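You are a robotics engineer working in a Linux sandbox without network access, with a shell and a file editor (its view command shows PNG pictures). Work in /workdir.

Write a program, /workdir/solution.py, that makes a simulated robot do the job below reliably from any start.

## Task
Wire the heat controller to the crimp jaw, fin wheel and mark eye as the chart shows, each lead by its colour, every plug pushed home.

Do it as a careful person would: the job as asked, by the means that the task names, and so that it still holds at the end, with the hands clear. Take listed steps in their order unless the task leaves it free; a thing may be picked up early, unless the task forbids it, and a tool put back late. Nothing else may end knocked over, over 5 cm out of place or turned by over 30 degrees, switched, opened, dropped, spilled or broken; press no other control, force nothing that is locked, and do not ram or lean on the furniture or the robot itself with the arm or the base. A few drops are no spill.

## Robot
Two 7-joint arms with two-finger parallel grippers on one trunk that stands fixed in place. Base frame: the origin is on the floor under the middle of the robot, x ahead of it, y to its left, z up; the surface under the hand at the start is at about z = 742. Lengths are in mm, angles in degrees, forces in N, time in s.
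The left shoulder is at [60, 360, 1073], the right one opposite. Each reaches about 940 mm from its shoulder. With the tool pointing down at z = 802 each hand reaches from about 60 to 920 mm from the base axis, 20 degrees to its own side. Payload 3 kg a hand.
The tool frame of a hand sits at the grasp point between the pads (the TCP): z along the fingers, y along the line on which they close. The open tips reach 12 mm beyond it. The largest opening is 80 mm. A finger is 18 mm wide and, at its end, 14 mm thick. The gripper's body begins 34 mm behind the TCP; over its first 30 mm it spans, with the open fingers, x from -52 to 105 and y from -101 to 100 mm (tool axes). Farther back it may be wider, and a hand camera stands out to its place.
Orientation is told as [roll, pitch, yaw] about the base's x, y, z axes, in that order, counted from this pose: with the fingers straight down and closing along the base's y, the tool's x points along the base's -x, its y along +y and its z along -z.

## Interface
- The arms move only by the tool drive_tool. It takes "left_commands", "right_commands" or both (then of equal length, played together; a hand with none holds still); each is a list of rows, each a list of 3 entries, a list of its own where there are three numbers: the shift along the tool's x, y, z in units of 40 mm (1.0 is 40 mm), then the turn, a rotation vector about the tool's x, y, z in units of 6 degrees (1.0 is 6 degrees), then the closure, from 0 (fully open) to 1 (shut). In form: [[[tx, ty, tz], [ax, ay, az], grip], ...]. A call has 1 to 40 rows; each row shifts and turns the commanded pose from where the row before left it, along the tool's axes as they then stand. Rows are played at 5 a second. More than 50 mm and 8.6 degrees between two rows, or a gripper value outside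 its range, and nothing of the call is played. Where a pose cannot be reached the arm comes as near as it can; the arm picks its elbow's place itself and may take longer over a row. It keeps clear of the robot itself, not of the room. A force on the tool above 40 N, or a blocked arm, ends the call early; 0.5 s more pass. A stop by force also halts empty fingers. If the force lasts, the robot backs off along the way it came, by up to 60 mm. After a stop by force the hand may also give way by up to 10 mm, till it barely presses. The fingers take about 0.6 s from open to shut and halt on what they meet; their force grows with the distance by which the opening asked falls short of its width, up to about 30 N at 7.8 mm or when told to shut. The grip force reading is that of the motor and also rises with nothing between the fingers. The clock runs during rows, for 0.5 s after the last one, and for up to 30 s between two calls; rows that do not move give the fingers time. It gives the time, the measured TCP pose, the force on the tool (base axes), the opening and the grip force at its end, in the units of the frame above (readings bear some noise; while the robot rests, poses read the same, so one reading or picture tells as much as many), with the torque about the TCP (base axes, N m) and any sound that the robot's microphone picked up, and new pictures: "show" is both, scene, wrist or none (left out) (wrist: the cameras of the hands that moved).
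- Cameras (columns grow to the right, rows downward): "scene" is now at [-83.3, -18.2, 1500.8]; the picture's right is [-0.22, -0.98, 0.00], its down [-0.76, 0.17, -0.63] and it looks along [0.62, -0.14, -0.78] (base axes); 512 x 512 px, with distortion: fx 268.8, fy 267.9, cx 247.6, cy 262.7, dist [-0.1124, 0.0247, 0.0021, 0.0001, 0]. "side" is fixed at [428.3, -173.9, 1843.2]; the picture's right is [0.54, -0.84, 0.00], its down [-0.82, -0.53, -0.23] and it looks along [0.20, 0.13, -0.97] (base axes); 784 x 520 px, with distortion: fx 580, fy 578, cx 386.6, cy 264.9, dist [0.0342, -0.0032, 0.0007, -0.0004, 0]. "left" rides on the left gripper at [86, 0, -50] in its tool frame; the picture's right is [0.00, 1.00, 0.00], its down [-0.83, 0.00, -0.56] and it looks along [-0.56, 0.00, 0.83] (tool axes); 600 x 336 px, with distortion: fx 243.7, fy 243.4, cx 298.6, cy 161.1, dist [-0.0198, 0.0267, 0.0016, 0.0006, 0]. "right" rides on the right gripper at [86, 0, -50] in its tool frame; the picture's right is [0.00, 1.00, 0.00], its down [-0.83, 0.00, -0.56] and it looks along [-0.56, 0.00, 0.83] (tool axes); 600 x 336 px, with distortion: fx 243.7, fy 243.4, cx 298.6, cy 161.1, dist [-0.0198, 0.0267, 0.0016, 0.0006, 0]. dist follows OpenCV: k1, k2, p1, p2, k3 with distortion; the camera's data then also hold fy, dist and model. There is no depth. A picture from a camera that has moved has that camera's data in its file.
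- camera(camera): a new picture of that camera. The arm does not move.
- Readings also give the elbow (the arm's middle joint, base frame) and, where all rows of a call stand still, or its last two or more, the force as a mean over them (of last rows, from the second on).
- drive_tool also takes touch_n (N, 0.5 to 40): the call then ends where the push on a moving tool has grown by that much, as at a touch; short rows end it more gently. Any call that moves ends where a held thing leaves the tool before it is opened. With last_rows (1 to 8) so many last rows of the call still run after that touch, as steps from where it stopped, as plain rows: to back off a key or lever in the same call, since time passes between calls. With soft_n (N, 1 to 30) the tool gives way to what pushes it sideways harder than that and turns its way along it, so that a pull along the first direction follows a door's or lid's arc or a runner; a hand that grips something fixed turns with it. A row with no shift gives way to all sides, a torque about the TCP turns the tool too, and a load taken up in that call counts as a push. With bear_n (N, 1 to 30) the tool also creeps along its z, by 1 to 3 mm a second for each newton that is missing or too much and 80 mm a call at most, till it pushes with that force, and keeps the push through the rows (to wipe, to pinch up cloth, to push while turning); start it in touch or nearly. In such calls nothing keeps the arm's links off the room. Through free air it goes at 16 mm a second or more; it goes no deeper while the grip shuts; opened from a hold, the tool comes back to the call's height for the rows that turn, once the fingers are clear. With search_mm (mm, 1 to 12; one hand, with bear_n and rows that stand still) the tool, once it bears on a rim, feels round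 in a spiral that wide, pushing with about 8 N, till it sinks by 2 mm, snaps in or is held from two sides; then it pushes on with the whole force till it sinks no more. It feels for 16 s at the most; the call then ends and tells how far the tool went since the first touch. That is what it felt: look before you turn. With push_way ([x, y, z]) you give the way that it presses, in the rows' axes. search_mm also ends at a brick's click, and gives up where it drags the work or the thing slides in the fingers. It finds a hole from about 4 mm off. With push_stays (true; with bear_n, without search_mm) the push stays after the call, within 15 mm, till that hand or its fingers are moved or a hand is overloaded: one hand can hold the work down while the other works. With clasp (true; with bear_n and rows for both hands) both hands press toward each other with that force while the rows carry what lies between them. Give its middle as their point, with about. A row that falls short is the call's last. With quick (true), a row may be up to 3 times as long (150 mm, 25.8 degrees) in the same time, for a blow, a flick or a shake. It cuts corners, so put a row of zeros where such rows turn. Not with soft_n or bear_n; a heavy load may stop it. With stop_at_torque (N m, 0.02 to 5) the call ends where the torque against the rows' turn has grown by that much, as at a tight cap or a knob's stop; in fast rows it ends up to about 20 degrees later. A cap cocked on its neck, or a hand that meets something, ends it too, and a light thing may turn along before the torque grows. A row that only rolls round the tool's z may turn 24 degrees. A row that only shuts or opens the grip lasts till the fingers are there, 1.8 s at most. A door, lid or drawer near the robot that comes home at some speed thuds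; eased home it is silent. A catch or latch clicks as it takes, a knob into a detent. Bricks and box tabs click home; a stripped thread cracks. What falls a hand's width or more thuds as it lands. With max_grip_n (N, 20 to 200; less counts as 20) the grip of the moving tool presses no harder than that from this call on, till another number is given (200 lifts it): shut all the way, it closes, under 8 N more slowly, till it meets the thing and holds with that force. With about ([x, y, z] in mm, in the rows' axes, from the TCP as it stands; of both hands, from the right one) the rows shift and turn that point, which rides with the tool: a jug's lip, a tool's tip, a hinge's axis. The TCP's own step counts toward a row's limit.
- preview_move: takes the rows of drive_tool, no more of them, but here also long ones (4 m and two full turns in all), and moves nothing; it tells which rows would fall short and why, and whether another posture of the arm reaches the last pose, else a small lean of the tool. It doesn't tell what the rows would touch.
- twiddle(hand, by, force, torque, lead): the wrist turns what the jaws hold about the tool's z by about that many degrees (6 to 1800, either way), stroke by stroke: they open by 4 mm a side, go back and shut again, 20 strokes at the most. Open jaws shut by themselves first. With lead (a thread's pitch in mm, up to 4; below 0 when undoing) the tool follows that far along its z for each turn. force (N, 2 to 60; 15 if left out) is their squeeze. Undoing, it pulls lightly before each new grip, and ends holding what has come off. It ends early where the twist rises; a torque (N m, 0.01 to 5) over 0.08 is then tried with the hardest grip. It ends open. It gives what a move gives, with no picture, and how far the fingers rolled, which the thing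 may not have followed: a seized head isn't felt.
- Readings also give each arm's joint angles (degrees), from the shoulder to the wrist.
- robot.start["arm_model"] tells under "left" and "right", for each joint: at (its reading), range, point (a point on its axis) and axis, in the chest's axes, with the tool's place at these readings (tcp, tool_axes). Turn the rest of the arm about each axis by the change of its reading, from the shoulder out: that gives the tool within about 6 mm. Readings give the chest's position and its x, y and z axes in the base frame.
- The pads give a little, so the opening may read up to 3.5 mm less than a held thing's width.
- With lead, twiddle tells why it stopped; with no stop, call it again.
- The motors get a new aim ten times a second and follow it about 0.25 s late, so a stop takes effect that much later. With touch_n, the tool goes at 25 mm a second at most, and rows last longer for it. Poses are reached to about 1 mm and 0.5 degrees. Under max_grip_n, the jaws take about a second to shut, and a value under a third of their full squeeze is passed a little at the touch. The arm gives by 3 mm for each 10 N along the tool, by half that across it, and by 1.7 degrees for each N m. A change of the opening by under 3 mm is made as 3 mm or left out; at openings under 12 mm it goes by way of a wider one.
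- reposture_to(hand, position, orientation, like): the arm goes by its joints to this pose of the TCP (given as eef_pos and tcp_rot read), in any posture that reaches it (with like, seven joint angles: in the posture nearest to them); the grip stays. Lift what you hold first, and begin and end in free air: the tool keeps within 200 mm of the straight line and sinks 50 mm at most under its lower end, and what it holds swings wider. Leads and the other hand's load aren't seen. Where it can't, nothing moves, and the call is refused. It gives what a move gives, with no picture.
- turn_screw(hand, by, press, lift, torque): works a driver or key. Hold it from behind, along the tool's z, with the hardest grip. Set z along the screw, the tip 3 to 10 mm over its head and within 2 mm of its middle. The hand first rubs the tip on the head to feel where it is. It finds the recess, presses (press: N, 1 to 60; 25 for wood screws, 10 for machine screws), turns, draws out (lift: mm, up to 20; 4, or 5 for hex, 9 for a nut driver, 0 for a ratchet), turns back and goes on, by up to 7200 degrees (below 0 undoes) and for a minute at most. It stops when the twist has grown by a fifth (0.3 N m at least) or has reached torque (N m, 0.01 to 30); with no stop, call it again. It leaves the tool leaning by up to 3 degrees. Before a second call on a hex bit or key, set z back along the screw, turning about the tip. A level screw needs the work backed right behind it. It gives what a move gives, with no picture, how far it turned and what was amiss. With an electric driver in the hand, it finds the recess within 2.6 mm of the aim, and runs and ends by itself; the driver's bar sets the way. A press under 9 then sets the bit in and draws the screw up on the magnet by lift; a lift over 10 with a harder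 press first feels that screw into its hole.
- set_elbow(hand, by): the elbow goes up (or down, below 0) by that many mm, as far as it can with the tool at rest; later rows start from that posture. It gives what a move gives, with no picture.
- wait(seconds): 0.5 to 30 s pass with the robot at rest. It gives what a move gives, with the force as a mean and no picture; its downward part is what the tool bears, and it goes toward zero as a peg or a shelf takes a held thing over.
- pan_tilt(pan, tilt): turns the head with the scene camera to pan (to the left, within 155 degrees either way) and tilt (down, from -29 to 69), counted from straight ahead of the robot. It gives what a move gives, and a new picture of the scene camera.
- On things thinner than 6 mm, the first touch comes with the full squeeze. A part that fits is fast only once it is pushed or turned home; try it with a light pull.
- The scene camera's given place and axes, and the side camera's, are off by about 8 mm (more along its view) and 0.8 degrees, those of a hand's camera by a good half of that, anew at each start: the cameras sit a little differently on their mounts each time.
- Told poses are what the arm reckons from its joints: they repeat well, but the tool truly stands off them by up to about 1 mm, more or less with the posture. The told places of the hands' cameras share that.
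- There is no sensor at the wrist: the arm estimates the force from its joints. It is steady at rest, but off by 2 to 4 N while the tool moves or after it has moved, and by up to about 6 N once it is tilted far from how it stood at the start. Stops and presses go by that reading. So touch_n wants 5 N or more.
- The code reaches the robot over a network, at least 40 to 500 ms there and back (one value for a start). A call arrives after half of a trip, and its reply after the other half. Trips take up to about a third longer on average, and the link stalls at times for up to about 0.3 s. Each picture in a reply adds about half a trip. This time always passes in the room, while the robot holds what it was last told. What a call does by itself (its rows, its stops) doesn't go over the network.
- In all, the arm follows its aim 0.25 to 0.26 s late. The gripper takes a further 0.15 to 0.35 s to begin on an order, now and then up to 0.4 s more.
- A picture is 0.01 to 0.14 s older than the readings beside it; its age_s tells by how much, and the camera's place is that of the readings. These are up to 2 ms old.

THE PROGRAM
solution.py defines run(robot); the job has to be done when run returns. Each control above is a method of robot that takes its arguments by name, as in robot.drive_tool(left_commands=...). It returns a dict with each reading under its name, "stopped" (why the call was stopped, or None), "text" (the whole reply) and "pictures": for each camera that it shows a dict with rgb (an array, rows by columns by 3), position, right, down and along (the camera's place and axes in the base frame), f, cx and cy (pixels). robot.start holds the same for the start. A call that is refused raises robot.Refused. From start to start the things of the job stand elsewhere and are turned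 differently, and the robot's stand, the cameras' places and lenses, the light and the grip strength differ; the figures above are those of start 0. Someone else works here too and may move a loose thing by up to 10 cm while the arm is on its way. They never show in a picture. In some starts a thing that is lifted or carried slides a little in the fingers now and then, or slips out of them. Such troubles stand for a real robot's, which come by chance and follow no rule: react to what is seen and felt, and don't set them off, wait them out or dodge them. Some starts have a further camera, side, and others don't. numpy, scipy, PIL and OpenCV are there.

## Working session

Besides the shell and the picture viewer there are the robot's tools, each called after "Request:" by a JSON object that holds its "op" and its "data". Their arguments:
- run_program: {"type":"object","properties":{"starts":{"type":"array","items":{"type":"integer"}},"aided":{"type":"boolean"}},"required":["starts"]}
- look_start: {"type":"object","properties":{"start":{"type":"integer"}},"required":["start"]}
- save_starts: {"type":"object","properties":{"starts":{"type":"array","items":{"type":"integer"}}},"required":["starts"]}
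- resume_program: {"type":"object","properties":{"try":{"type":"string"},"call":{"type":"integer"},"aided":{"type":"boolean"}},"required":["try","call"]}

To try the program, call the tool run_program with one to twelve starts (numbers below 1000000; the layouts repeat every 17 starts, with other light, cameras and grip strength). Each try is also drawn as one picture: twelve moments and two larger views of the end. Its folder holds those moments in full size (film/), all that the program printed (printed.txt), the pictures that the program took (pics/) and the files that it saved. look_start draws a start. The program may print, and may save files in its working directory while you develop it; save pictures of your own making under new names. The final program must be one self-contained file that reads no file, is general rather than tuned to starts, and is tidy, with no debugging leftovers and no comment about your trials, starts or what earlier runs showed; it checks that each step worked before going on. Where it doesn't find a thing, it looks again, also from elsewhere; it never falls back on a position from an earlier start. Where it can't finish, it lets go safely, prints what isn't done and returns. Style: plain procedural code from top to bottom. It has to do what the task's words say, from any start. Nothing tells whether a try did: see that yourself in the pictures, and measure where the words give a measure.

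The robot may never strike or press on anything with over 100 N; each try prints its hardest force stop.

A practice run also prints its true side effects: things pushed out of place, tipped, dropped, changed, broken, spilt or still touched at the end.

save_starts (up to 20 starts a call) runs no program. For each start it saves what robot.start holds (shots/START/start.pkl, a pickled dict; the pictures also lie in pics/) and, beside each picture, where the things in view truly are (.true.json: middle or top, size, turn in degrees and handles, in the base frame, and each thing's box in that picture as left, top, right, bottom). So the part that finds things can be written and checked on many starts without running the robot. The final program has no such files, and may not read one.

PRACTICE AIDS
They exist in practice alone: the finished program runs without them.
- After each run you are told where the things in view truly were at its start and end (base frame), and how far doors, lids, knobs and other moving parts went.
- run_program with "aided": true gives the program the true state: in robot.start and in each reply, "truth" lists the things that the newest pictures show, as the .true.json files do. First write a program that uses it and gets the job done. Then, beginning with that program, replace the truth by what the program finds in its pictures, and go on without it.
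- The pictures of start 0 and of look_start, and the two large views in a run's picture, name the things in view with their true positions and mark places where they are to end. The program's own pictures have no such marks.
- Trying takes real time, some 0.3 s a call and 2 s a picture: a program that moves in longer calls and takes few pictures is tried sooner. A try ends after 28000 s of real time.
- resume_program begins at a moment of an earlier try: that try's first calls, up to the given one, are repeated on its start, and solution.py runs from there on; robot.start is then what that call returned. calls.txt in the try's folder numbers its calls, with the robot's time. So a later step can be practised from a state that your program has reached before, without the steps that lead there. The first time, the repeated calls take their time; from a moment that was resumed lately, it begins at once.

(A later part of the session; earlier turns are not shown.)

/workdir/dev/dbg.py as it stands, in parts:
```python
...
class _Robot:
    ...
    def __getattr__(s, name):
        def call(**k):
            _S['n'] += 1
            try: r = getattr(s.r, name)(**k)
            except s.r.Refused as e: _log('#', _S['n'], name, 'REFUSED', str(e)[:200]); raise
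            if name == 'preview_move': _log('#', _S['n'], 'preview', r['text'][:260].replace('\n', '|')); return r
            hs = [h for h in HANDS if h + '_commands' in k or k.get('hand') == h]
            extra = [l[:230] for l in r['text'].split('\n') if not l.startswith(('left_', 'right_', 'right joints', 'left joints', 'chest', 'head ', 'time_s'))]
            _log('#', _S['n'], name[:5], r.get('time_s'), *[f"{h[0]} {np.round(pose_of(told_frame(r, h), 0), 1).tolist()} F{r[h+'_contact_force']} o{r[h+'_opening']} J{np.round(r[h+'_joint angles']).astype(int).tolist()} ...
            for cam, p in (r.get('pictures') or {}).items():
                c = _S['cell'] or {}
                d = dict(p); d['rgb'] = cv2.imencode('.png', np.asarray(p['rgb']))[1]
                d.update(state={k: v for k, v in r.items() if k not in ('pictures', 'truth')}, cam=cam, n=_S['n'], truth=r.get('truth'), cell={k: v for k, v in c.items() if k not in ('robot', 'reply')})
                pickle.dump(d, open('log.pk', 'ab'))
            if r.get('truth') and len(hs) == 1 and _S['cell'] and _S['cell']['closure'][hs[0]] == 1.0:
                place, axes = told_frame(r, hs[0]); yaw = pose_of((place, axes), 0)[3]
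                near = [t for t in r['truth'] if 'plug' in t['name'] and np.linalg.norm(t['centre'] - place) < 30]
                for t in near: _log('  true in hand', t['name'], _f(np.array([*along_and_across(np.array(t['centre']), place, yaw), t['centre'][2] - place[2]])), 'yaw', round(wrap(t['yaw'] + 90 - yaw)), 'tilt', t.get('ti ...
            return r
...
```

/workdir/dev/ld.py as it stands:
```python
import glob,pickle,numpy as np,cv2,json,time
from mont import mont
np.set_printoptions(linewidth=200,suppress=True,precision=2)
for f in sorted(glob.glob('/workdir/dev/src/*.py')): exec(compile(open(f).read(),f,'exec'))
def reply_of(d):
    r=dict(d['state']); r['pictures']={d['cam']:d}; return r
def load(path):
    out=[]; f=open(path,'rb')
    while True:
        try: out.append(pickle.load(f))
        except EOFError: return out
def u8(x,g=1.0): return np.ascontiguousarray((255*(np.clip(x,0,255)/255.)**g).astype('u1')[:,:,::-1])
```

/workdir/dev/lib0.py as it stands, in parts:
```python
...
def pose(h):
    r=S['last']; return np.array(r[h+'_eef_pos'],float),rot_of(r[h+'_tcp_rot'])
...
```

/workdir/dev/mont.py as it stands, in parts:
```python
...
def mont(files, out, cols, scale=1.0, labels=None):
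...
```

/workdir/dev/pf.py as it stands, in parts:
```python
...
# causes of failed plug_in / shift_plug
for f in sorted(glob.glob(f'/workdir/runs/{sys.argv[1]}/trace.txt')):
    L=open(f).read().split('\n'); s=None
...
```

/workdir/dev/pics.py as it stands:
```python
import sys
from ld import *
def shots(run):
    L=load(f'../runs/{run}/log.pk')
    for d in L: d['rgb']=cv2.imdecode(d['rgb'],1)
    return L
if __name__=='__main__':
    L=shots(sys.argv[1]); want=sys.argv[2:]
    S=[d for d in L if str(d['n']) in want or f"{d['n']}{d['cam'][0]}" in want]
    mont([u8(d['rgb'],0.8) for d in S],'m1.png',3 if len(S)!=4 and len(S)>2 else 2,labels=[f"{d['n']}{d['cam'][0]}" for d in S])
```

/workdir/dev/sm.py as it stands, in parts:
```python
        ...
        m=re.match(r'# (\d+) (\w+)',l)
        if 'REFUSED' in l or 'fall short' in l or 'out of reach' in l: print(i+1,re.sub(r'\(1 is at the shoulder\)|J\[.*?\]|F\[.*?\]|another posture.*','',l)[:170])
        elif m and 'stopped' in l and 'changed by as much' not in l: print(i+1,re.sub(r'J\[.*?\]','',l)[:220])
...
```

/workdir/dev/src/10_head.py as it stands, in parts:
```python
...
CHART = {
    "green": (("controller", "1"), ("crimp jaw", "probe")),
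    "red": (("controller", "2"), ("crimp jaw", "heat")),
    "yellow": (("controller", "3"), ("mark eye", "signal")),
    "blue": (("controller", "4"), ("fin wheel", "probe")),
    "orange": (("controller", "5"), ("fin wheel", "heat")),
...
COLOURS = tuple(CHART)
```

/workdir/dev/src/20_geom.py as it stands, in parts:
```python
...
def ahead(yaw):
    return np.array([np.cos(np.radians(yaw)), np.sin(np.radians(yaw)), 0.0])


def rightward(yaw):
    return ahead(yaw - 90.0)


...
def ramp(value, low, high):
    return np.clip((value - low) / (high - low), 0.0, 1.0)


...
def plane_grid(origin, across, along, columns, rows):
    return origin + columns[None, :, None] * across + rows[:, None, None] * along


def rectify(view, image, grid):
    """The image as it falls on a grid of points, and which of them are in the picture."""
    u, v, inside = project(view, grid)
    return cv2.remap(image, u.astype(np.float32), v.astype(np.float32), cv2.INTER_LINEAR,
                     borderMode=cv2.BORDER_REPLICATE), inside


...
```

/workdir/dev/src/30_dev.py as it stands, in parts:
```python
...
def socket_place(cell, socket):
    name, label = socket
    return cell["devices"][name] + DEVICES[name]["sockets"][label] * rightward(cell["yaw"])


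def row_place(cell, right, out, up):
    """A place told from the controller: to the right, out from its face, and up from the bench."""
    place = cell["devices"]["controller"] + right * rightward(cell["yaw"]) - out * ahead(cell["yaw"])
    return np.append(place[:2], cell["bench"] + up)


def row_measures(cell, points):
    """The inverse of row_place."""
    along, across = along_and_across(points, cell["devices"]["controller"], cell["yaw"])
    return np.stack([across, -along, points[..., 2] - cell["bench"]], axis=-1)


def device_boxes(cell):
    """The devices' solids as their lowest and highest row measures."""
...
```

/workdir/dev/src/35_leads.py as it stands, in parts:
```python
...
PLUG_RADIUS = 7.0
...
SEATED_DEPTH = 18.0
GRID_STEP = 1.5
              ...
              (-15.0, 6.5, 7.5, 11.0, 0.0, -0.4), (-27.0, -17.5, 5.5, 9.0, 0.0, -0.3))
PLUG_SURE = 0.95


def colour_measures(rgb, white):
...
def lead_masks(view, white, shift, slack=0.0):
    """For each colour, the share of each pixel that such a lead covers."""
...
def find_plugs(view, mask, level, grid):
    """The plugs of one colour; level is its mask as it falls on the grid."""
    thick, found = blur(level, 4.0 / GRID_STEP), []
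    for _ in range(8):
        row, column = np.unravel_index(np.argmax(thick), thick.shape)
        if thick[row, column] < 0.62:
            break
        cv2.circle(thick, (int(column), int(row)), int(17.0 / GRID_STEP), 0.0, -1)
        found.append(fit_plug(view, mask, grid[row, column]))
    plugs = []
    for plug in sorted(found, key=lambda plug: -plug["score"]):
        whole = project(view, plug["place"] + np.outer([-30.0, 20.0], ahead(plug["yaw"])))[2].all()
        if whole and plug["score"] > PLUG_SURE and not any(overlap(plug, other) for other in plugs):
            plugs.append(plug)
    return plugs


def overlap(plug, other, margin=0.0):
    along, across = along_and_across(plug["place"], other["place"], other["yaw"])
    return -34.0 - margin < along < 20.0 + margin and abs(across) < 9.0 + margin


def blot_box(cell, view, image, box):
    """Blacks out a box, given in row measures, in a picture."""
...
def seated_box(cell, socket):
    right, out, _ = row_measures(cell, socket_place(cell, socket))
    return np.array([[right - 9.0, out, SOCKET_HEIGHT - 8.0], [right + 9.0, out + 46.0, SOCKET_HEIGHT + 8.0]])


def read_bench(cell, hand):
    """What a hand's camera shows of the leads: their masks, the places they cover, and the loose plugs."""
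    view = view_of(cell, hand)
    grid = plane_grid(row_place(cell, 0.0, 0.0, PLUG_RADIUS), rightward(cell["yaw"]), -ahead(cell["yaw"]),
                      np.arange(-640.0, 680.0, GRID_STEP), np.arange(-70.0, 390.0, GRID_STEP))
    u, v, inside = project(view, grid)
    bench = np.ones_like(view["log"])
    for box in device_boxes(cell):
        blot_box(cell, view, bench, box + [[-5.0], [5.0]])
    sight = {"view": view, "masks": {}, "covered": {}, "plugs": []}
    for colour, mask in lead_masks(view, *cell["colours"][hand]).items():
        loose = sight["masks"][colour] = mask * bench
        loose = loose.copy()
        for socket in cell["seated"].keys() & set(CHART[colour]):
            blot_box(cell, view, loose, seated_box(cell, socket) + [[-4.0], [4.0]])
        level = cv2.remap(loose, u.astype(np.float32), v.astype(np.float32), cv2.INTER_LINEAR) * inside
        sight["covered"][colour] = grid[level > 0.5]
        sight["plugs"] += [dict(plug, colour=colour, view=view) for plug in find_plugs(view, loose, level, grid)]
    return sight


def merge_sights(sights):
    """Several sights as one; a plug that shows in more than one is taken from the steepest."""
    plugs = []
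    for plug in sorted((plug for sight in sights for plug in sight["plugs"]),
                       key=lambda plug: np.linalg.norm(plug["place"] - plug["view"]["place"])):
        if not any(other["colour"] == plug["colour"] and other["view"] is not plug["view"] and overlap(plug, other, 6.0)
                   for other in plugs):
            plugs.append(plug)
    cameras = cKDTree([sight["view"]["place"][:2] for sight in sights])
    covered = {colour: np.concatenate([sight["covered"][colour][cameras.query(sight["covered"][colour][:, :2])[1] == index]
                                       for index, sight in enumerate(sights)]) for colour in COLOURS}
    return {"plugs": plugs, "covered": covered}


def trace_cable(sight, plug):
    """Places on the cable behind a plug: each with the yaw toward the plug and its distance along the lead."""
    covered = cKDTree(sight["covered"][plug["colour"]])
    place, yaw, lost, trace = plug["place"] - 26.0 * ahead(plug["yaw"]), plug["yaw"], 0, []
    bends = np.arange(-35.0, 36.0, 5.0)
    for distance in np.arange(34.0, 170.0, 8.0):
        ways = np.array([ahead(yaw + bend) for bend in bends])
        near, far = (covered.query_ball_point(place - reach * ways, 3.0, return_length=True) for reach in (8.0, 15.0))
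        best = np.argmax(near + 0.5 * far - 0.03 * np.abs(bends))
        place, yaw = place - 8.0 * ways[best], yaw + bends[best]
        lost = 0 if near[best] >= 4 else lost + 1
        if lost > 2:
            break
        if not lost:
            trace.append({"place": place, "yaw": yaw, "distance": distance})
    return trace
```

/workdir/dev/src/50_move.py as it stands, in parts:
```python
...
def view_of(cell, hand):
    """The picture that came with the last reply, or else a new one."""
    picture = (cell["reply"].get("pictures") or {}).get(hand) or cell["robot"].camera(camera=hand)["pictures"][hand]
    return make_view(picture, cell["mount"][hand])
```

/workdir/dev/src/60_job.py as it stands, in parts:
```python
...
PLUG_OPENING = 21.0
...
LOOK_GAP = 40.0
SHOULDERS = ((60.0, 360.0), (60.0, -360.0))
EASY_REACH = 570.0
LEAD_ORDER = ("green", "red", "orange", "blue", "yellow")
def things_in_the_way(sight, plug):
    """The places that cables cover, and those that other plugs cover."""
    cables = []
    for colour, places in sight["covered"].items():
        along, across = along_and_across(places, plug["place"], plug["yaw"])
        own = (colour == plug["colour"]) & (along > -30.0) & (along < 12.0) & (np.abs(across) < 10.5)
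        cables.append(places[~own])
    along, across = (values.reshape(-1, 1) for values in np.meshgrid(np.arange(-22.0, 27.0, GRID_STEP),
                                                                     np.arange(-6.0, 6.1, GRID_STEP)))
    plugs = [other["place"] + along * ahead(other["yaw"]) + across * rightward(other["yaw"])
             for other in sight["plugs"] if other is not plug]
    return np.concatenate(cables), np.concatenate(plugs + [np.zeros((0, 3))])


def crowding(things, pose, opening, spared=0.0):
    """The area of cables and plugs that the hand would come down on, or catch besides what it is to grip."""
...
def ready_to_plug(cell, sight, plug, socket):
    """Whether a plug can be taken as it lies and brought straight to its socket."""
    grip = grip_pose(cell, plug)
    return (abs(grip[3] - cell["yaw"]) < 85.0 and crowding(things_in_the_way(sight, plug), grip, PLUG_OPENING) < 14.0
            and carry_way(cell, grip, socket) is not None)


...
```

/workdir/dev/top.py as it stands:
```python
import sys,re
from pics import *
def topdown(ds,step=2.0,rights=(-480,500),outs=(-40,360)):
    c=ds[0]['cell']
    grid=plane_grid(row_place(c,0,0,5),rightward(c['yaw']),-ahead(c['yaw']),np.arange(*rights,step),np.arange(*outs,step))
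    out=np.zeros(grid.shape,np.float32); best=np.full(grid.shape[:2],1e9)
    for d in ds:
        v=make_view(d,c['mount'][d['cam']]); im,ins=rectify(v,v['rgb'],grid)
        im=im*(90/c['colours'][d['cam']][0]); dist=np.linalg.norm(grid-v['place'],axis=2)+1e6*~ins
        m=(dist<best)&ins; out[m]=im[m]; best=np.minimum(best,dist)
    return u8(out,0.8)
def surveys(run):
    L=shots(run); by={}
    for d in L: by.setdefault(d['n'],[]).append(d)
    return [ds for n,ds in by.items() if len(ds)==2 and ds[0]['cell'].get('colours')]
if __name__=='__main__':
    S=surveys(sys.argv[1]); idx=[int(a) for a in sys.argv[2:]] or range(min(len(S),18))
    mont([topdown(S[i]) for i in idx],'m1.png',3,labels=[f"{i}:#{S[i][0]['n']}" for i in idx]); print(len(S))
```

```bash
cd /workdir/dev; cat > seg.py <<'E'
import sys,re
# seg.py run first_call last_call : compact trace
L=open(f'/workdir/runs/{sys.argv[1]}/trace.txt').read().split('\n'); on=False; out=[]
for l in L:
    m=re.match(r'\s*# (\d+)',l)
    if m: on=int(sys.argv[2])<=int(m.group(1))<=int(sys.argv[3])
    if on:
        l=re.sub(r'stops so far: \d+, the hardest at \d+ N|; the commanded pose.*|\(1 is at the shoulder\)|cpu[\d.]+|the force on the tool|drive ','',l.strip())
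        if len(sys.argv)<5: l=re.sub(r'J\[.*?\]','',l)
        if l.startswith('true in hand'): out[-1]+=' T'+l.split('plug')[1].replace(', ',',')
        else: out.append(l[:200])
print('\n'.join(out))
E
python seg.py 008_start1 119 123; python seg.py 008_start1 157 161;  python seg.py 008_start12 66 71; python seg.py 008_start12 147 151; python seg.py 008_start13 38 42; python seg.py 008_start1 281 285; python pics.py 008_start0 53 148 318
```

```text
# 119 220.2 r [671.9,-322.6,787.0,-7.2,44.8] F[-1.3,2.2,-0.9] o13.5  T [7.1,-0.5,-9.0] yaw 0 tilt 90
> insert  right blue [fin wheel,probe] 788.00
> held_tip  right view blue
< held_tip 34.75 
> find_socket  view [fin wheel,probe] [746.7, -331.5, 779.0]
< find_socket [744.1, -331.7, 779.0] 
# 120 222.4 r [704.0,-326.9,786.2,-7.2,44.8] F[-0.7,2.1,-0.3] o13.5  T [7.1,0.2,-9.2] yaw 0 tilt 90
> push_home  right [709.6, -327.5, 789.8, -6.9, 45.0]
# 121 224.0 r [709.8,-327.3,790.2,-6.7,45.2] F[-4.5,1.7,-2.6] o13.5  T [7.2,-0.1,-9.2] yaw 0 tilt 90
# 122 225.0 r [709.8,-327.2,790.2,-6.9,45.1] F[-13.5,0.3,-0.1] o13.5  T [7.2,-0.1,-9.2] yaw 0 tilt 90
< push_home False 
# 123 225.8 r [709.8,-327.3,790.2,-6.7,45.2] F[-5.1,1.5,-1.8] o13.5  T [7.2,-0.1,-9.2] yaw 0 tilt 90
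# 157 290.8 r [703.6,-63.5,787.9,-6.7,45.4] F[-1.0,0.9,-1.6] o13.0  T [7.4,-0.4,-13.9] yaw 1 tilt 118
> insert  right yellow [controller,3] 787.70
> held_tip  right view yellow
< held_tip 31.50 
> find_socket  view [controller,3] [777.7, -72.3, 778.7]
< find_socket [775.2, -72.5, 778.7] 
# 158 293.3 r [738.5,-67.6,788.4,-6.6,45.3] F[-1.3,1.6,-0.9] o13.0  T [7.5,-0.5,-14.4] yaw 1 tilt 118
> push_home  right [743.8, -69.1, 787.0, -6.9, 45.0]
# 159 294.7 r [742.8,-68.3,787.8,-6.7,45.2] F[-8.8,1.0,-1.3] o13.0  T [7.2,-0.1,-13.8] yaw 1 tilt 119
# 160 295.7 r [743.7,-68.0,786.3,-6.7,45.0] F[-13.0,-0.4,-2.3] o13.0  T [7.4,0.1,-14.3] yaw 0 tilt 122
< push_home False 
# 161 296.5 r [743.5,-68.7,788.1,-6.6,45.4] F[-4.6,2.1,-0.6] o13.0  T [7.5,-0.6,-14.1] yaw 0 tilt 122
# 66 136.8 r [677.4,-113.8,764.9,-30.1,45.1] F[0.1,-0.4,0.1] o13.9  T [7.8,0.3,-8.9] yaw 0 tilt 90
< take 13.90 
# 67 140.2 r [688.0,-186.5,803.4,-0.2,45.1] F[0.2,-0.8,-0.3] o13.6  T [8.0,-0.5,-9.4] yaw 0 tilt 94
> insert  right orange [fin wheel,heat] 802.90
> held_tip  right view orange
< held_tip 35.00 
> find_socket  view [fin wheel,heat] [762.7, -186.7, 793.9]
< find_socket [759.7, -184.7, 793.9] 
# 68 142.5 r [718.7,-184.5,802.1,-0.2,45.1] F[0.7,-0.4,-1.5] o13.6  T [8.3,-0.5,-9.1] yaw 0 tilt 94
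> push_home  right [724.7, -184.8, 803.7, 0.0, 45.0]
# 69 143.9 r [724.9,-184.6,803.1,-0.2,45.0] F[-2.3,-1.6,-1.9] o13.6  T [8.1,0.4,-9.1] yaw 0 tilt 94
# 70 145.0 r [724.9,-184.5,803.1,-0.3,45.0] F[-11.5,-4.2,-1.0] o13.6  T [8.1,-0.5,-9.1] yaw 0 tilt 94
< push_home False 
# 71 145.8 r [724.9,-184.5,803.0,-0.2,45.1] F[-3.0,-1.7,-2.0] o13.6  T [8.1,0.5,-9.0] yaw 0 tilt 94
# 147 280.2 r [694.1,24.7,802.9,0.3,44.7] F[1.3,-1.5,-1.4] o13.9  T [6.9,-0.3,-8.9] yaw 0 tilt 93
> insert  right yellow [controller,3] 802.90
> held_tip  right view yellow
< held_tip 33.50 
> find_socket  view [controller,3] [768.1, 24.6, 793.9]
< find_socket [761.1, 24.1, 793.9] 
# 148 282.6 r [723.5,24.7,802.2,0.4,44.7] F[-1.0,-2.2,-2.5] o13.9  T [6.5,-0.3,-8.2] yaw 0 tilt 93
> push_home  right [727.6, 23.5, 803.6, 0.0, 45.0]
# 149 284.1 r [727.4,24.9,803.0,0.2,44.5] F[-7.8,-3.4,-1.8] o13.9  T [6.6,-0.1,-9.0] yaw 0 tilt 93
# 150 285.1 r [727.5,25.3,802.5,0.1,44.7] F[-14.4,-6.1,0.3] o13.9  T [6.5,0.3,-8.5] yaw -1 tilt 94
< push_home False 
# 151 286.0 r [727.5,25.1,802.5,0.3,44.7] F[-4.1,-1.7,-2.2] o13.7  T [6.5,0.1,-8.5] yaw 0 tilt 94
# 38 99.1 r [687.5,-178.7,802.5,-10.8,44.8] F[2.0,-1.0,4.0] o13.5  T [6.6,0.1,-9.5] yaw 0 tilt 111
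> insert  right green [controller,1] 802.70
> held_tip  right view green
< held_tip 31.00 
> find_socket  view [controller,1] [760.5, -192.4, 793.7]
< find_socket [760.1, -191.9, 793.7] 
# 39 101.9 r [724.6,-185.4,803.4,-10.8,44.8] F[0.4,-1.1,3.6] o13.5  T [6.4,-0.6,-9.4] yaw 0 tilt 111
> push_home  right [729.8, -185.7, 802.0, -10.9, 45.0]
# 40 103.5 r [728.4,-185.2,803.2,-10.8,44.7] F[-9.9,-2.3,3.5] o13.2  T [6.6,-0.5,-10.2] yaw -1 tilt 111
< push_home False 
# 41 104.6 r [728.4,-185.0,803.1,-10.8,44.7] F[-4.7,-2.4,3.0] o13.2  T [6.7,-0.3,-10.1] yaw -1 tilt 111
# 42 107.0 r [687.6,-178.6,803.1,-10.8,44.9] F[0.8,-0.9,2.6] o13.2  T [6.4,-0.8,-10.1] yaw -1 tilt 111
< insert False 
> lay_down  right
# 281 548.0 r [665.0,-218.1,750.0,-19.3,45.2] F[-1.8,2.9,0.7] o13.2  T [20.2,0.2,-8.0] yaw -4 tilt 94
< take 13.20 
# 282 552.0 r [704.0,-63.7,787.0,-6.8,45.3] F[-0.7,1.6,-0.3] o13.2  T [20.1,-0.1,-8.0] yaw -4 tilt 94
> insert  right yellow [controller,3] 788.00
> held_tip  right view yellow
< held_tip 45.75 
> find_socket  view [controller,3] [777.7, -72.3, 779.0]
< find_socket [774.7, -72.4, 779.0] 
# 283 553.9 r [724.3,-66.7,786.8,-6.8,45.3] F[-1.1,1.5,-0.9] o13.2  T [19.8,-0.1,-7.8] yaw -4 tilt 94
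> push_home  right [729.3, -66.6, 789.2, -6.9, 45.0]
# 284 555.2 r [728.5,-66.7,788.0,-6.8,45.1] F[-7.6,0.3,-1.1] o13.1  T [19.6,-0.0,-8.0] yaw -4 tilt 95
# 285 556.3 r [728.6,-66.6,788.1,-6.8,44.9] F[-13.4,-0.2,-0.7] o13.1  T [19.5,0.1,-8.1] yaw -4 tilt 94
< push_home False 
```

View /workdir/dev/m1.png

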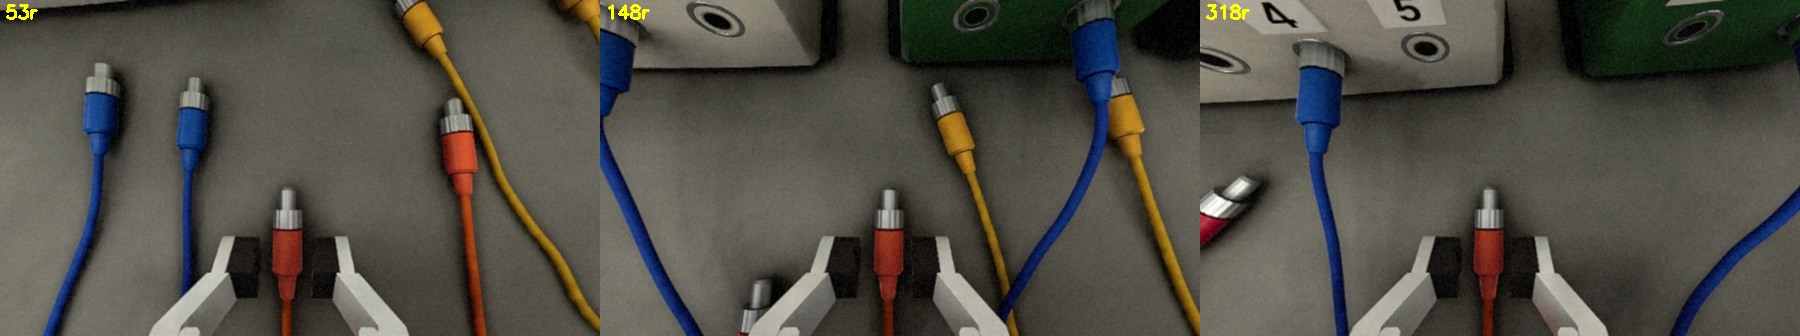

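```bash
cd /workdir/dev; python seg.py 008_start0 365 376 | cut -c1-170; grep -n "shift_plug\|^ # .* r .* l \|^ # " ../runs/008_start11/trace.txt | tail -12 | cut -c1-150
```

```text
# 365 preview every row is in reach
> take  right r<660,-94,-73;1.29> [584.3, 7.8, 756.4, -228.5, 20.0] 15.00 {place:[584.3, 7.8, 749.0],yaw:-48.49,distance:130.00}
# 366 815.2 r [585.1,7.4,782.7,131.8,19.9] F[-1.6,-0.4,-1.0] o15.0 
# 367 816.4 r [583.7,6.5,773.1,131.8,19.9] F[-1.4,-0.4,-1.0] o15.0 
> lower_fingers  right [583.7, 7.2, 756.4, -228.5, 20.0] True
# 368 818.9 r [583.8,6.8,756.0,131.8,19.8] F[-1.9,-0.2,-0.7] o15.0  stopped in row 8 (right hand):  changed by as much as was asked
# 369 819.9 r [583.8,6.7,756.0,131.3,19.8] F[-1.6,-0.6,-0.6] o15.0 
< lower_fingers True 
# 370 821.3 r [583.7,7.9,756.1,131.3,19.8] F[-1.1,-0.6,-1.1] o3.3 
# 371 822.4 r [583.7,7.9,756.1,131.3,19.8] F[-1.0,-0.6,-1.1] o3.3 
< take 3.30 
# 372 827.9 r [547.5,-46.5,798.3,153.4,19.4] F[3.4,1.0,-1.7] o3.1  stopped in row 13 (right hand):  changed by as much as was asked
> lay_down  right
# 373 830.8 r [549.7,-46.1,759.6,153.7,18.9] F[8.9,1.7,1.3] o3.1 
# 374 833.6 r [555.3,-45.0,763.2,153.8,18.6] F[4.3,2.5,-0.2] o20.2 
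# 375 835.6 r [553.2,-45.2,834.5,153.1,18.9] F[19.2,8.2,-7.8] o20.7 
< lay_down None 
< shift_plug False 
# 376 837.0 l [562.9,395.3,1003.1,14.7,22.0] F[0.0,-1.8,1.0] o80.1  r [564.1,-45.5,866.6,152.6,17.8] F[17.5,8.4,-11.2] o22.2   stopped in row 4 (right hand):  passed its 
508: # 209 drive 451.0 l [559.8,400.2,993.6,14.9,22.2] F[-1.0,0.0,0.4] o79.9 J[-103,51,101,142,-78,53,-118]
512: # 211 preview every row is in reach
556: # 229 drive 485.0 l [656.5,6.6,949.7,-13.8,22.1] F[-0.8,1.8,-1.2] o79.9 J[-28,57,74,104,-80,56,-118] r [558.2,-392.2,949.6,-13.7,22.2] F[-0.3,-1.
561: # 230 drive 490.0 l [560.4,398.9,993.5,15.0,22.2] F[-1.6,0.8,-0.7] o79.9 J[-103,50,101,142,-77,52,-118]
567: > shift_plug  right y<568,-437,10;1.34> [623.2, -351.8, 741.7]
585: < shift_plug True cpu0.3
586: # 243 drive 521.4 l [656.2,7.6,948.9,-13.8,22.0] F[-2.5,0.5,-1.8] o79.9 J[-28,56,73,104,-79,55,-119] r [557.7,-391.7,949.9,-13.9,22.0] F[-0.6,-1.
591: # 244 drive 524.1 r [560.1,-400.8,995.0,-15.0,22.0] F[-0.2,0.4,-0.1] o79.9 J[-105,43,101,142,-72,47,-120]
597: > shift_plug  left g<624,-294,-67;1.06> [645.1, -96.9, 741.7]
612: < shift_plug False cpu0.4
613: # 256 drive 547.2 l [656.9,7.9,949.2,-14.1,21.7] F[-1.1,0.6,-0.2] o79.7 J[-27,54,71,104,-77,53,-120] r [557.3,-392.1,949.7,-14.1,21.9] F[-0.9,-0.
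618: # 257 drive 551.5 l [561.0,401.0,994.2,14.9,21.9] F[-1.5,0.2,-1.2] o79.7 J[-104,46,101,142,-74,49,-120] r [559.7,-401.2,994.3,-14.9,21.9] F[-1.1,
```

```bash
cd /workdir/dev; cat > lp.py <<'E'
from pics import *
L=shots(sys.argv[1]); print([(d['n'],d['cam'][0]) for d in L][-14:])
E
python lp.py 008_start11; python lp.py 008_start0; tail -3 ../runs/008_start11/calls.txt | cut -c1-200
```

```text
[(208, 'l'), (210, 'r'), (212, 'r'), (217, 'r'), (229, 'r'), (229, 'l'), (231, 'r'), (233, 'r'), (243, 'r'), (243, 'l'), (245, 'l'), (249, 'l'), (256, 'r'), (256, 'l')]
[(376, 'r'), (376, 'l'), (382, 'r'), (382, 'l'), (384, 'r'), (386, 'r'), (389, 'r'), (389, 'l'), (391, 'r'), (393, 'r'), (396, 'r'), (396, 'l'), (398, 'l'), (401, 'l')]
255 542.8 s drive_tool
256 547.2 s drive_tool
257 551.5 s drive_tool
```

```bash
cd /workdir/dev; python seg.py 008_start11 233 243 | cut -c1-150 | tail -12; python - <<'E'
from pics import *
A=[d for d in shots('008_start0') if d['n'] in(366,376) and d['cam']=='right']+[d for d in shots('008_start11') if d['n'] in(233,243) and d['cam']=='right']
mont([u8(d['rgb'],.8) for d in A],'m1.png',2,labels=[str(d['n']) for d in A])
E
```

```text
# 239 511.6 r [574.8,-340.3,760.7,-13.9,0.1] F[-0.4,-0.2,1.4] o3.2 
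> lay_down  right
# 240 513.2 r [574.8,-340.7,748.7,-13.9,0.1] F[0.3,0.1,2.5] o3.2 
# 241 514.5 r [574.8,-340.8,747.5,-13.9,0.1] F[0.3,0.5,2.5] o22.1 
# 242 516.7 r [574.1,-340.9,829.0,-13.9,0.1] F[1.1,-1.3,0.3] o22.1 
< lay_down None 
< shift_plug True 
# 243 521.4 l [656.2,7.6,948.9,-13.8,22.0] F[-2.5,0.5,-1.8] o79.9  r [557.7,-391.7,949.9,-13.9,22.0] F[-0.6,-1.2,0.7] o79.9 
> merge_sights
< merge_sights sight(g<625,-293,-69;1.05>) 
> choose_plug
< choose_plug [g<625,-293,-69;1.05>,[crimp jaw,probe]] 
```

View /workdir/dev/m1.png

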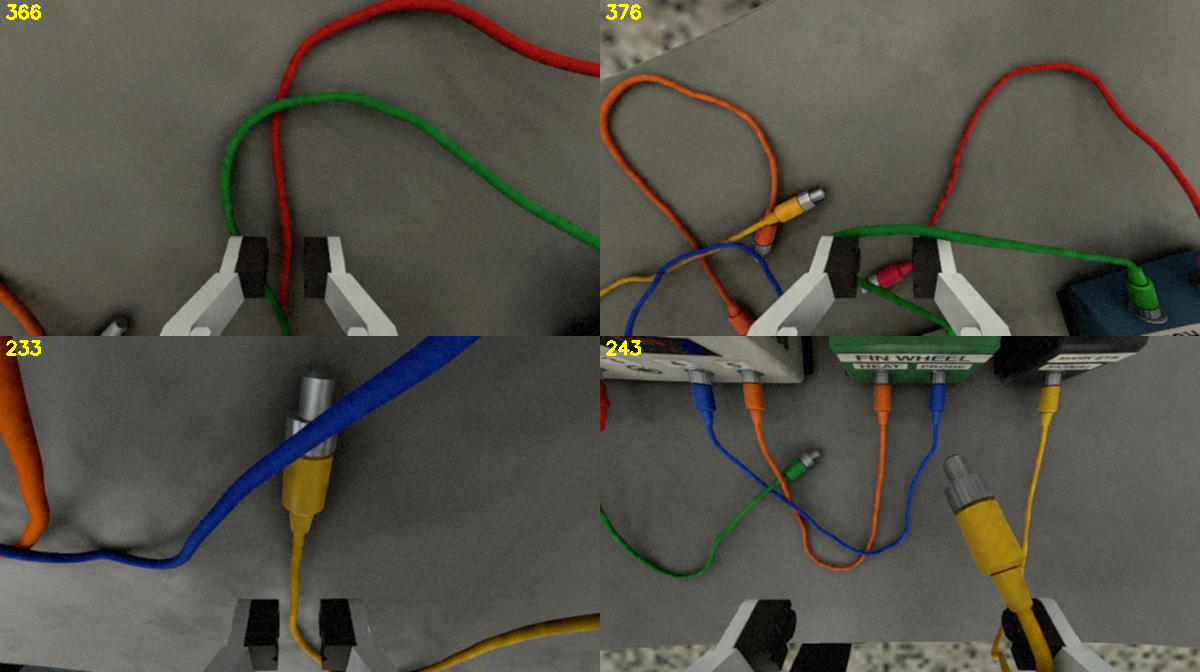

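```bash
cd /workdir/dev; mkdir -p old/v1; cp src/*.py old/v1/; python - <<'E'
import re
p='src/35_leads.py'; s=open(p).read()
s=s.replace('''PLUG_SURE = 0.95
''','''PLUG_SURE = 0.95
PLUG_POSSIBLE = 0.55
''')
s=s.replace('plug["score"] > PLUG_SURE and not','plug["score"] > PLUG_POSSIBLE and not')
s=s.replace('"""The plugs of one colour; level','"""The plugs of one colour, doubtful ones too; level')
a=s.index('def read_bench'); b=s.index('def trace_cable')
s=s[:a]+'''def read_bench(cell, hand):
    """What a hand's camera shows of the leads: their masks, the places they cover, and the loose plugs."""
    view = view_of(cell, hand)
    grid = plane_grid(row_place(cell, 0.0, 0.0, PLUG_RADIUS), rightward(cell["yaw"]), -ahead(cell["yaw"]),
                      np.arange(-680.0, 700.0, GRID_STEP), np.arange(-90.0, 400.0, GRID_STEP))
    bench = np.ones_like(view["log"])
    for box in device_boxes(cell):
        blot_box(cell, view, bench, box + [[-5.0], [5.0]])
    sight = {"view": view, "grid": grid, "masks": {}, "maps": {}, "covered": {}, "plugs": []}
    for colour, mask in lead_masks(view, *cell["colours"][hand]).items():
        sight["masks"][colour] = mask * bench
        loose = mask * bench
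        for socket in cell["seated"].keys() & set(CHART[colour]):
            blot_box(cell, view, loose, seated_box(cell, socket) + [[-4.0], [4.0]])
        level, sight["inside"] = rectify(view, loose, grid)
        level *= sight["inside"]
        sight["maps"][colour], sight["covered"][colour] = level > 0.5, grid[level > 0.5]
        sight["plugs"] += [dict(plug, colour=colour, view=view) for plug in find_plugs(view, loose, level, grid)]
    return sight


def merge_sights(sights):
    """Several sights as one: each place is taken from the steepest, each plug from the steepest that shows it well."""
    plugs = []
    for plug in sorted((plug for sight in sights for plug in sight["plugs"]),
                       key=lambda plug: np.linalg.norm(plug["place"] - plug["view"]["place"]) - 600.0 * plug["score"]):
        if not any(other["colour"] == plug["colour"] and other["view"] is not plug["view"] and overlap(plug, other, 6.0)
                   for other in plugs):
            plugs.append(plug)
    grid = sights[0]["grid"]
    steepest = np.argmin([np.linalg.norm(grid - sight["view"]["place"], axis=2) + 1e4 * ~sight["inside"]
                          for sight in sights], axis=0)
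    maps = {colour: np.choose(steepest, [sight["maps"][colour] for sight in sights]) for colour in COLOURS}
    return {"plugs": plugs, "maps": maps, "covered": {colour: grid[maps[colour]] for colour in COLOURS}}


def lies_over(overview, upper, lower):
    """Whether one lead hides a short stretch of another."""
    whole = cv2.morphologyEx(overview["maps"][lower].astype(np.uint8), cv2.MORPH_CLOSE, np.ones((7, 7)))
    return np.sum((whole > 0) & ~overview["maps"][lower] & overview["maps"][upper]) >= 3


'''+s[b:]
open(p,'w').write(s)
E
cat > src/45_plan.py <<'E'


# ---------------------------------------------------------------- planning the order

# Here places are complex numbers: to the right along the row of devices, and toward them.
# A lead lies like two stiff legs that meet in a bend. Its state has a bit for each seated end,
# and a move, given as (state, end), seats one more.
LEG = 225.0
MOVES = ((0, 0), (0, 1), (1, 1), (2, 0))
STATES = np.arange(4 ** len(CHART))
LEAD_STATES = STATES[:, None] >> 2 * np.arange(len(CHART)) & 3
BLOCKED_COST = 2.5
SWEPT_COST = 0.7
UNDER_COST = 0.8
SHIFT_COST = 1.0
SHOULDERS = np.array([[60.0, 360.0, 0.0], [60.0, -360.0, 0.0]])


def flat(cell, points):
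    measures = row_measures(cell, points)
    return measures[..., 0] - 1j * measures[..., 1]


def unit(value):
    return value / (abs(value) + 1e-9)


def leg_points(lay):
    """Points on each leg, from the plug's tip to the bend."""
    ends, heads, share = lay["ends"][:, None], lay["heads"][:, None], np.linspace(0.0, 1.0, 14)
    cable = (1 - share) ** 2 * (ends - 28.0 * heads) + 2 * share * (1 - share) * (ends - 85.0 * heads) + share ** 2 * lay["bend"]
    return np.hstack([ends + heads * np.array([26.0, 10.0 + 5j, 10.0 - 5j, -10.0 + 5j, -10.0 - 5j]), cable])


def carry_end(lay, end, goal, seated, give):
    """How a lead lies once one end is brought to a goal, and the points that it sweeps on the way."""
    ends, heads, bend, swept = lay["ends"].copy(), lay["heads"].copy(), lay["bend"], []
    for place in np.linspace(ends[end], goal, 7)[1:]:
        ends[end] = place
        for _ in range(3):
            bend = place + LEG * unit(bend - place)
            miss = (LEG - abs(bend - ends[1 - end])) * unit(bend - ends[1 - end])
            bend, ends[1 - end] = bend + (1 - give) * miss, ends[1 - end] - give * miss
        swept.append(bend + np.outer(ends - bend, [0.0, 0.15, 0.3, 0.45]))
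    if give:
        heads[1 - end] *= unit((ends[1 - end] - bend) / (lay["ends"][1 - end] - lay["bend"])) ** 0.8
    heads[end] = 1j if seated else 1j * unit((goal - bend) / 1j) ** 0.6
    return {"ends": ends, "heads": heads, "bend": bend}, np.ravel(swept[1:])


def hindrance(takes, points, softness):
    """From 0 to 1, how much the points are in the way of taking each plug, given as its place and heading."""
    local = (points - takes[0][:, None]) / takes[1][:, None]
    gaps = np.hypot(np.maximum(np.abs(local.real - 5.0) - 21.0, 0.0), np.maximum(np.abs(local.imag) - 22.0, 0.0))
    return 1.0 - ramp(gaps.min(axis=1, initial=999.0), 0.0, softness)


def foresee(cell, lead):
    """Adds to a lead what each of its moves takes, sweeps and costs, and where it lies in each state."""
    lays, sweeps = {0: lead["lay"]}, []
    for state, end in MOVES:
        give = 0.0 if (state | lead["state"]) >> 1 - end & 1 else 0.05
        lays[state | 1 << end], swept = carry_end(lays[state], end, lead["homes"][end], True, give)
        sweeps.append(swept)
    takes = np.array([(lays[state]["ends"][end], lays[state]["heads"][end]) for state, end in MOVES]).T
    legs = [leg_points(lays[state]) for state in range(4)]
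    overhangs = [np.add.outer([lead["homes"][end] + 4j for end in (0, 1) if state >> end & 1], np.arange(-90.0, 91.0, 30.0)).ravel()
                 for state in range(4)]
    points = [np.append(lead["seen"] if state == lead["state"] and len(lead["seen"]) else legs[state], overhangs[state])
              for state in range(4)]
    faces = np.concatenate([np.arange(low[0] - 15.0, high[0] + 25.0, 20.0) - 1j * (high[1] + 4.0) for low, high in device_boxes(cell)])
    own = np.array([hindrance(takes[:, [move]], np.concatenate([legs[state][1 - end, :12], overhangs[state], faces]), 20.0)[0]
                    for move, (state, end) in enumerate(MOVES)])
    own += ramp(np.abs(np.angle(takes[1] / 1j, deg=True)), 45.0, 100.0)
    own += 0.5 * ramp(np.abs(takes[0][:, None] - flat(cell, SHOULDERS)).min(axis=1), 560.0, 470.0)
    for move, (state, end) in enumerate(MOVES):
        if lead["awkward"][end] and abs(takes[0, move] - lead["lay"]["ends"][end]) < 30.0:
            own[move] = max(own[move], 1.0)
    return dict(lead, takes=takes, sweeps=sweeps, points=points, own=BLOCKED_COST * own)


def clash(lead, other):
    """What each move of a lead costs on account of another lead, in each of that one's states."""
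    costs = np.stack([BLOCKED_COST * hindrance(lead["takes"], points, 8.0 if state == other["state"] else 22.0)
                      for state, points in enumerate(other["points"])], axis=1)
    swept = np.stack([SWEPT_COST * hindrance(other["takes"], points, 10.0) for points in lead["sweeps"]])
    for move, (state, _) in enumerate(MOVES):
        costs[:, state] += swept[:, move]
    if other["colour"] in lead["under"]:
        spans = np.abs(lead["takes"][0] - lead["homes"][[end for _, end in MOVES]])
        costs[:, :3] += UNDER_COST * ramp(spans, 30.0, 150.0)[:, None]
    return costs


def order_costs(leads, clashes):
    """For each end of each lead: the cost of the whole job if it is seated next and the rest in the best order."""
    steps = np.full((len(leads), 2, len(STATES)), np.inf)
    for index, lead in enumerate(leads):
        costs = lead["own"][:, None] + sum(clashes[index, other][:, LEAD_STATES[:, other]]
                                           for other in range(len(leads)) if other != index)
        for move, (state, end) in enumerate(MOVES):
            np.copyto(steps[index, end], costs[move], where=LEAD_STATES[:, index] == state)
    after = STATES | 1 << np.arange(2 * len(leads)).reshape(-1, 2, 1)
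    rest = np.zeros(len(STATES))
    for _ in range(2 * len(leads)):
        totals = steps + rest[after]
        rest = np.append(totals.min(axis=(0, 1))[:-1], 0.0)
    return totals[..., sum(lead["state"] << 2 * index for index, lead in enumerate(leads))]


def failures_at(cell, colour, place, kind):
    return sum(failure["weight"] for failure in cell["failures"]
               if (failure["colour"], failure["kind"]) == (colour, kind) and np.linalg.norm(failure["place"][:2] - place[:2]) < 14.0)


def model_lead(cell, overview, colour):
    """A lead as the overview shows it: its left end goes to its left socket. An end that isn't seen counts as done."""
    sockets = sorted(CHART[colour], key=lambda socket: flat(cell, socket_place(cell, socket)).real)
    homes = np.array([flat(cell, socket_place(cell, socket)) - 1j * SEATED_DEPTH for socket in sockets])
    free = [end for end in (0, 1) if sockets[end] not in cell["seated"]]
    found = sorted((plug for plug in overview["plugs"] if plug["colour"] == colour),
                   key=lambda plug: 0.15 * failures_at(cell, colour, plug["place"], "look") - plug["score"])[:len(free)]
    found.sort(key=lambda plug: flat(cell, plug["place"] - 60.0 * ahead(plug["yaw"])).real)
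    plugs, ends, heads, awkward = dict(zip(free, found)), homes.copy(), np.array([1j, 1j]), [False, False]
    alone = {"covered": {colour: overview["covered"][colour]}, "plugs": found}
    for end, plug in plugs.items():
        ends[end], heads[end] = flat(cell, plug["place"]), 1j * np.exp(1j * np.radians(plug["yaw"] - cell["yaw"]))
        awkward[end] = not ready_to_plug(cell, alone, plug, sockets[end])
    seen = flat(cell, overview["covered"][colour][::3])
    spans = np.abs(seen[:, None] - ends)
    bends = np.append(seen[spans.max(axis=1) < LEG + 40.0], np.mean(ends - 0.7 * LEG * heads))
    bend = bends[np.argmax(np.abs(bends[:, None] - ends).min(axis=1))]
    for end in (0, 1, 0, 1):
        bend = ends[end] + LEG * unit(bend - ends[end])
    return {"colour": colour, "sockets": sockets, "homes": homes, "plugs": plugs, "awkward": awkward, "seen": seen,
            "state": sum(1 << end for end in (0, 1) if end not in plugs), "lay": {"ends": ends, "heads": heads, "bend": bend},
            "under": [other for other in COLOURS if other != colour and lies_over(overview, other, colour)]}


def shifts_of(cell, leads, clashes, index, end):
    """The spots that a loose plug might be moved to, each with the cost of the whole job by way of it."""
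    lead, others = leads[index], [other for other in range(len(leads)) if other != index]
    here, sibling, loose = lead["lay"]["ends"][end], lead["lay"]["ends"][1 - end], 1 - end in lead["plugs"]
    hindered = sum(hindrance(lead["takes"], leads[other]["points"][leads[other]["state"]], 8.0) for other in others)
    effort = SHIFT_COST + 0.4 * cell["shifts"][lead["colour"]] + 0.5 * min(hindered[MOVES.index((lead["state"], end))], 1.0)
    for spot in np.add.outer(here.real + np.arange(-240.0, 241.0, 24.0), -1j * np.arange(75.0, 200.0, 28.0)).ravel():
        if abs(spot - sibling) > 380.0 or not -470.0 < spot.real < 480.0:
            continue
        lay, swept = carry_end(lead["lay"], end, spot, False, 0.05 * loose)
        if abs(spot - here) < 35.0 and abs(np.angle(lay["heads"][end] / lead["lay"]["heads"][end], deg=True)) < 30.0:
            continue
        awkward = [flag and other != end for other, flag in enumerate(lead["awkward"])]
        trial = list(leads)
        trial[index] = foresee(cell, dict(lead, lay=lay, awkward=awkward, seen=[]))
        changed = dict(clashes)
        cost = effort + abs(spot - here) / 400.0 + ramp(-lay["bend"].imag, 320.0, 420.0)
        for other in others:
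            changed[index, other], changed[other, index] = clash(trial[index], leads[other]), clash(leads[other], trial[index])
            lying = [state == leads[other]["state"] for state, _ in MOVES]
            cost += SWEPT_COST * hindrance(leads[other]["takes"][:, lying], swept, 10.0).sum()
            cost += UNDER_COST * (leads[other]["colour"] in lead["under"] and any(lying)) * ramp(abs(spot - here), 30.0, 150.0)
            cost += 1.5 * hindrance(np.array([[spot], [lay["heads"][end]]]), leads[other]["points"][leads[other]["state"]], 25.0)[0]
        place = row_place(cell, spot.real, -spot.imag, PLUG_RADIUS)
        yield cost + order_costs(trial, changed).min(), {"place": place, "yaw": cell["yaw"] + np.angle(lay["heads"][end] / 1j, deg=True)}


def choose_move(cell, overview):
    """The plug to deal with next, its socket, and the spot to move it to first if that pays; None if none is seen."""
    leads = [foresee(cell, model_lead(cell, overview, colour)) for colour in COLOURS]
    clashes = {(index, other): clash(lead, leads[other]) for index, lead in enumerate(leads)
               for other in range(len(leads)) if other != index}
    costs = order_costs(leads, clashes)
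    ends = [(index, end, plug, lead["sockets"][end]) for index, lead in enumerate(leads) for end, plug in lead["plugs"].items()]
    sight = dict(overview, plugs=[plug for _, _, plug, _ in ends])
    moves = [(costs[index, end] - 0.05 * bool(leads[index]["state"]), plug, socket, None)
             for index, end, plug, socket in ends if ready_to_plug(cell, sight, plug, socket)]
    if min((move[0] for move in moves), default=np.inf) > SHIFT_COST + 0.2:
        moves += [(cost, plug, socket, spot) for index, end, plug, socket in ends
                  for cost, spot in shifts_of(cell, leads, clashes, index, end)]
    return min(moves, key=lambda move: move[0])[1:] if moves else None
E
python - <<'E'
p='/workdir/dev/src/60_job.py'; s=open(p).read()
s=s.replace('''    return (abs(grip[3] - cell["yaw"]) < 85.0 and crowding(things_in_the_way(sight, plug), grip, PLUG_OPENING) < 14.0
''','''    return (plug["score"] > PLUG_SURE and failures_at(cell, plug["colour"], plug["place"], "plug") < 1.0
            and abs(grip[3] - cell["yaw"]) < 85.0 and crowding(things_in_the_way(sight, plug), grip, PLUG_OPENING) < 14.0
''')
s=s.replace('''for other in sight["plugs"] if other is not plug]''','''for other in sight["plugs"] if other is not plug and other["score"] > PLUG_SURE]''')
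s=s.replace('SHOULDERS = ((60.0, 360.0), (60.0, -360.0))\n','')
open(p,'w').write(s)
E
cat > pl.py <<'E'
from top import *
def sight_of(d):
    c=dict(d['cell']); c['reply']=reply_of(d); return read_bench(c,d['cam'])
BGR={'green':(0,255,0),'red':(0,0,255),'yellow':(0,255,255),'blue':(255,120,0),'orange':(0,140,255)}
def plan_pic(ds,step=2.0):
    c=dict(ds[0]['cell']); c.setdefault('failures',[]); c.setdefault('shifts',dict.fromkeys(COLOURS,0))
    ov=merge_sights([sight_of(d) for d in ds]); t=time.time(); mv=choose_move(c,ov); t=time.time()-t
    leads=[foresee(c,model_lead(c,ov,k)) for k in COLOURS]; cl={(i,j):clash(a,b) for i,a in enumerate(leads) for j,b in enumerate(leads) if i!=j}
    im=topdown(ds,step,(-520,480),(-60,400)); px=lambda z:(int((z.real+520)/step),int((-z.imag+60)/step))
    C=order_costs(leads,cl)
    for i,l in enumerate(leads):
        for p in leg_points(l['lay']).ravel(): cv2.circle(im,px(p),1,(255,255,255),-1)
        for e in l['plugs']: cv2.putText(im,f"{C[i,e]:.1f}{'!'*int(l['awkward'][e])}",px(l['lay']['ends'][e]+30j-20),0,.35,BGR[l['colour']],1)
    if mv:
        a=flat(c,mv[0]['place']); b=flat(c,mv[2]['place'] if mv[2] else socket_place(c,mv[1])); cv2.arrowedLine(im,px(a),px(b),(255,0,255) if mv[2] else (255,255,0),2,tipLength=.1)
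    print(round(t,1),{l['colour']:l['under'] for l in leads if l['under']}); return im
if __name__=='__main__':
    J=[a.split(':') for a in sys.argv[1:]]; mont([plan_pic(surveys(r)[int(k)]) for r,k in J],'m1.png',3,labels=sys.argv[1:])
E
python pl.py 007_start2:0 007_start6:0 008_start0:0 008_start1:0 008_start3:0 008_start5:0 008_start7:0 008_start11:0 008_start12:0 008_start13:0 008_start13:3 008_start12:9
```

```text
2.2 {'orange': ['red']}
2.4 {'yellow': ['orange'], 'orange': ['red', 'yellow']}
2.3 {'red': ['orange'], 'orange': ['red']}
2.2 {}
2.2 {'yellow': ['orange']}
2.4 {'orange': ['red', 'yellow']}
2.2 {'red': ['orange'], 'orange': ['red']}
2.2 {'red': ['orange']}
2.2 {}
2.1 {}
1.7 {'yellow': ['green']}
0.9 {'orange': ['yellow']}
```

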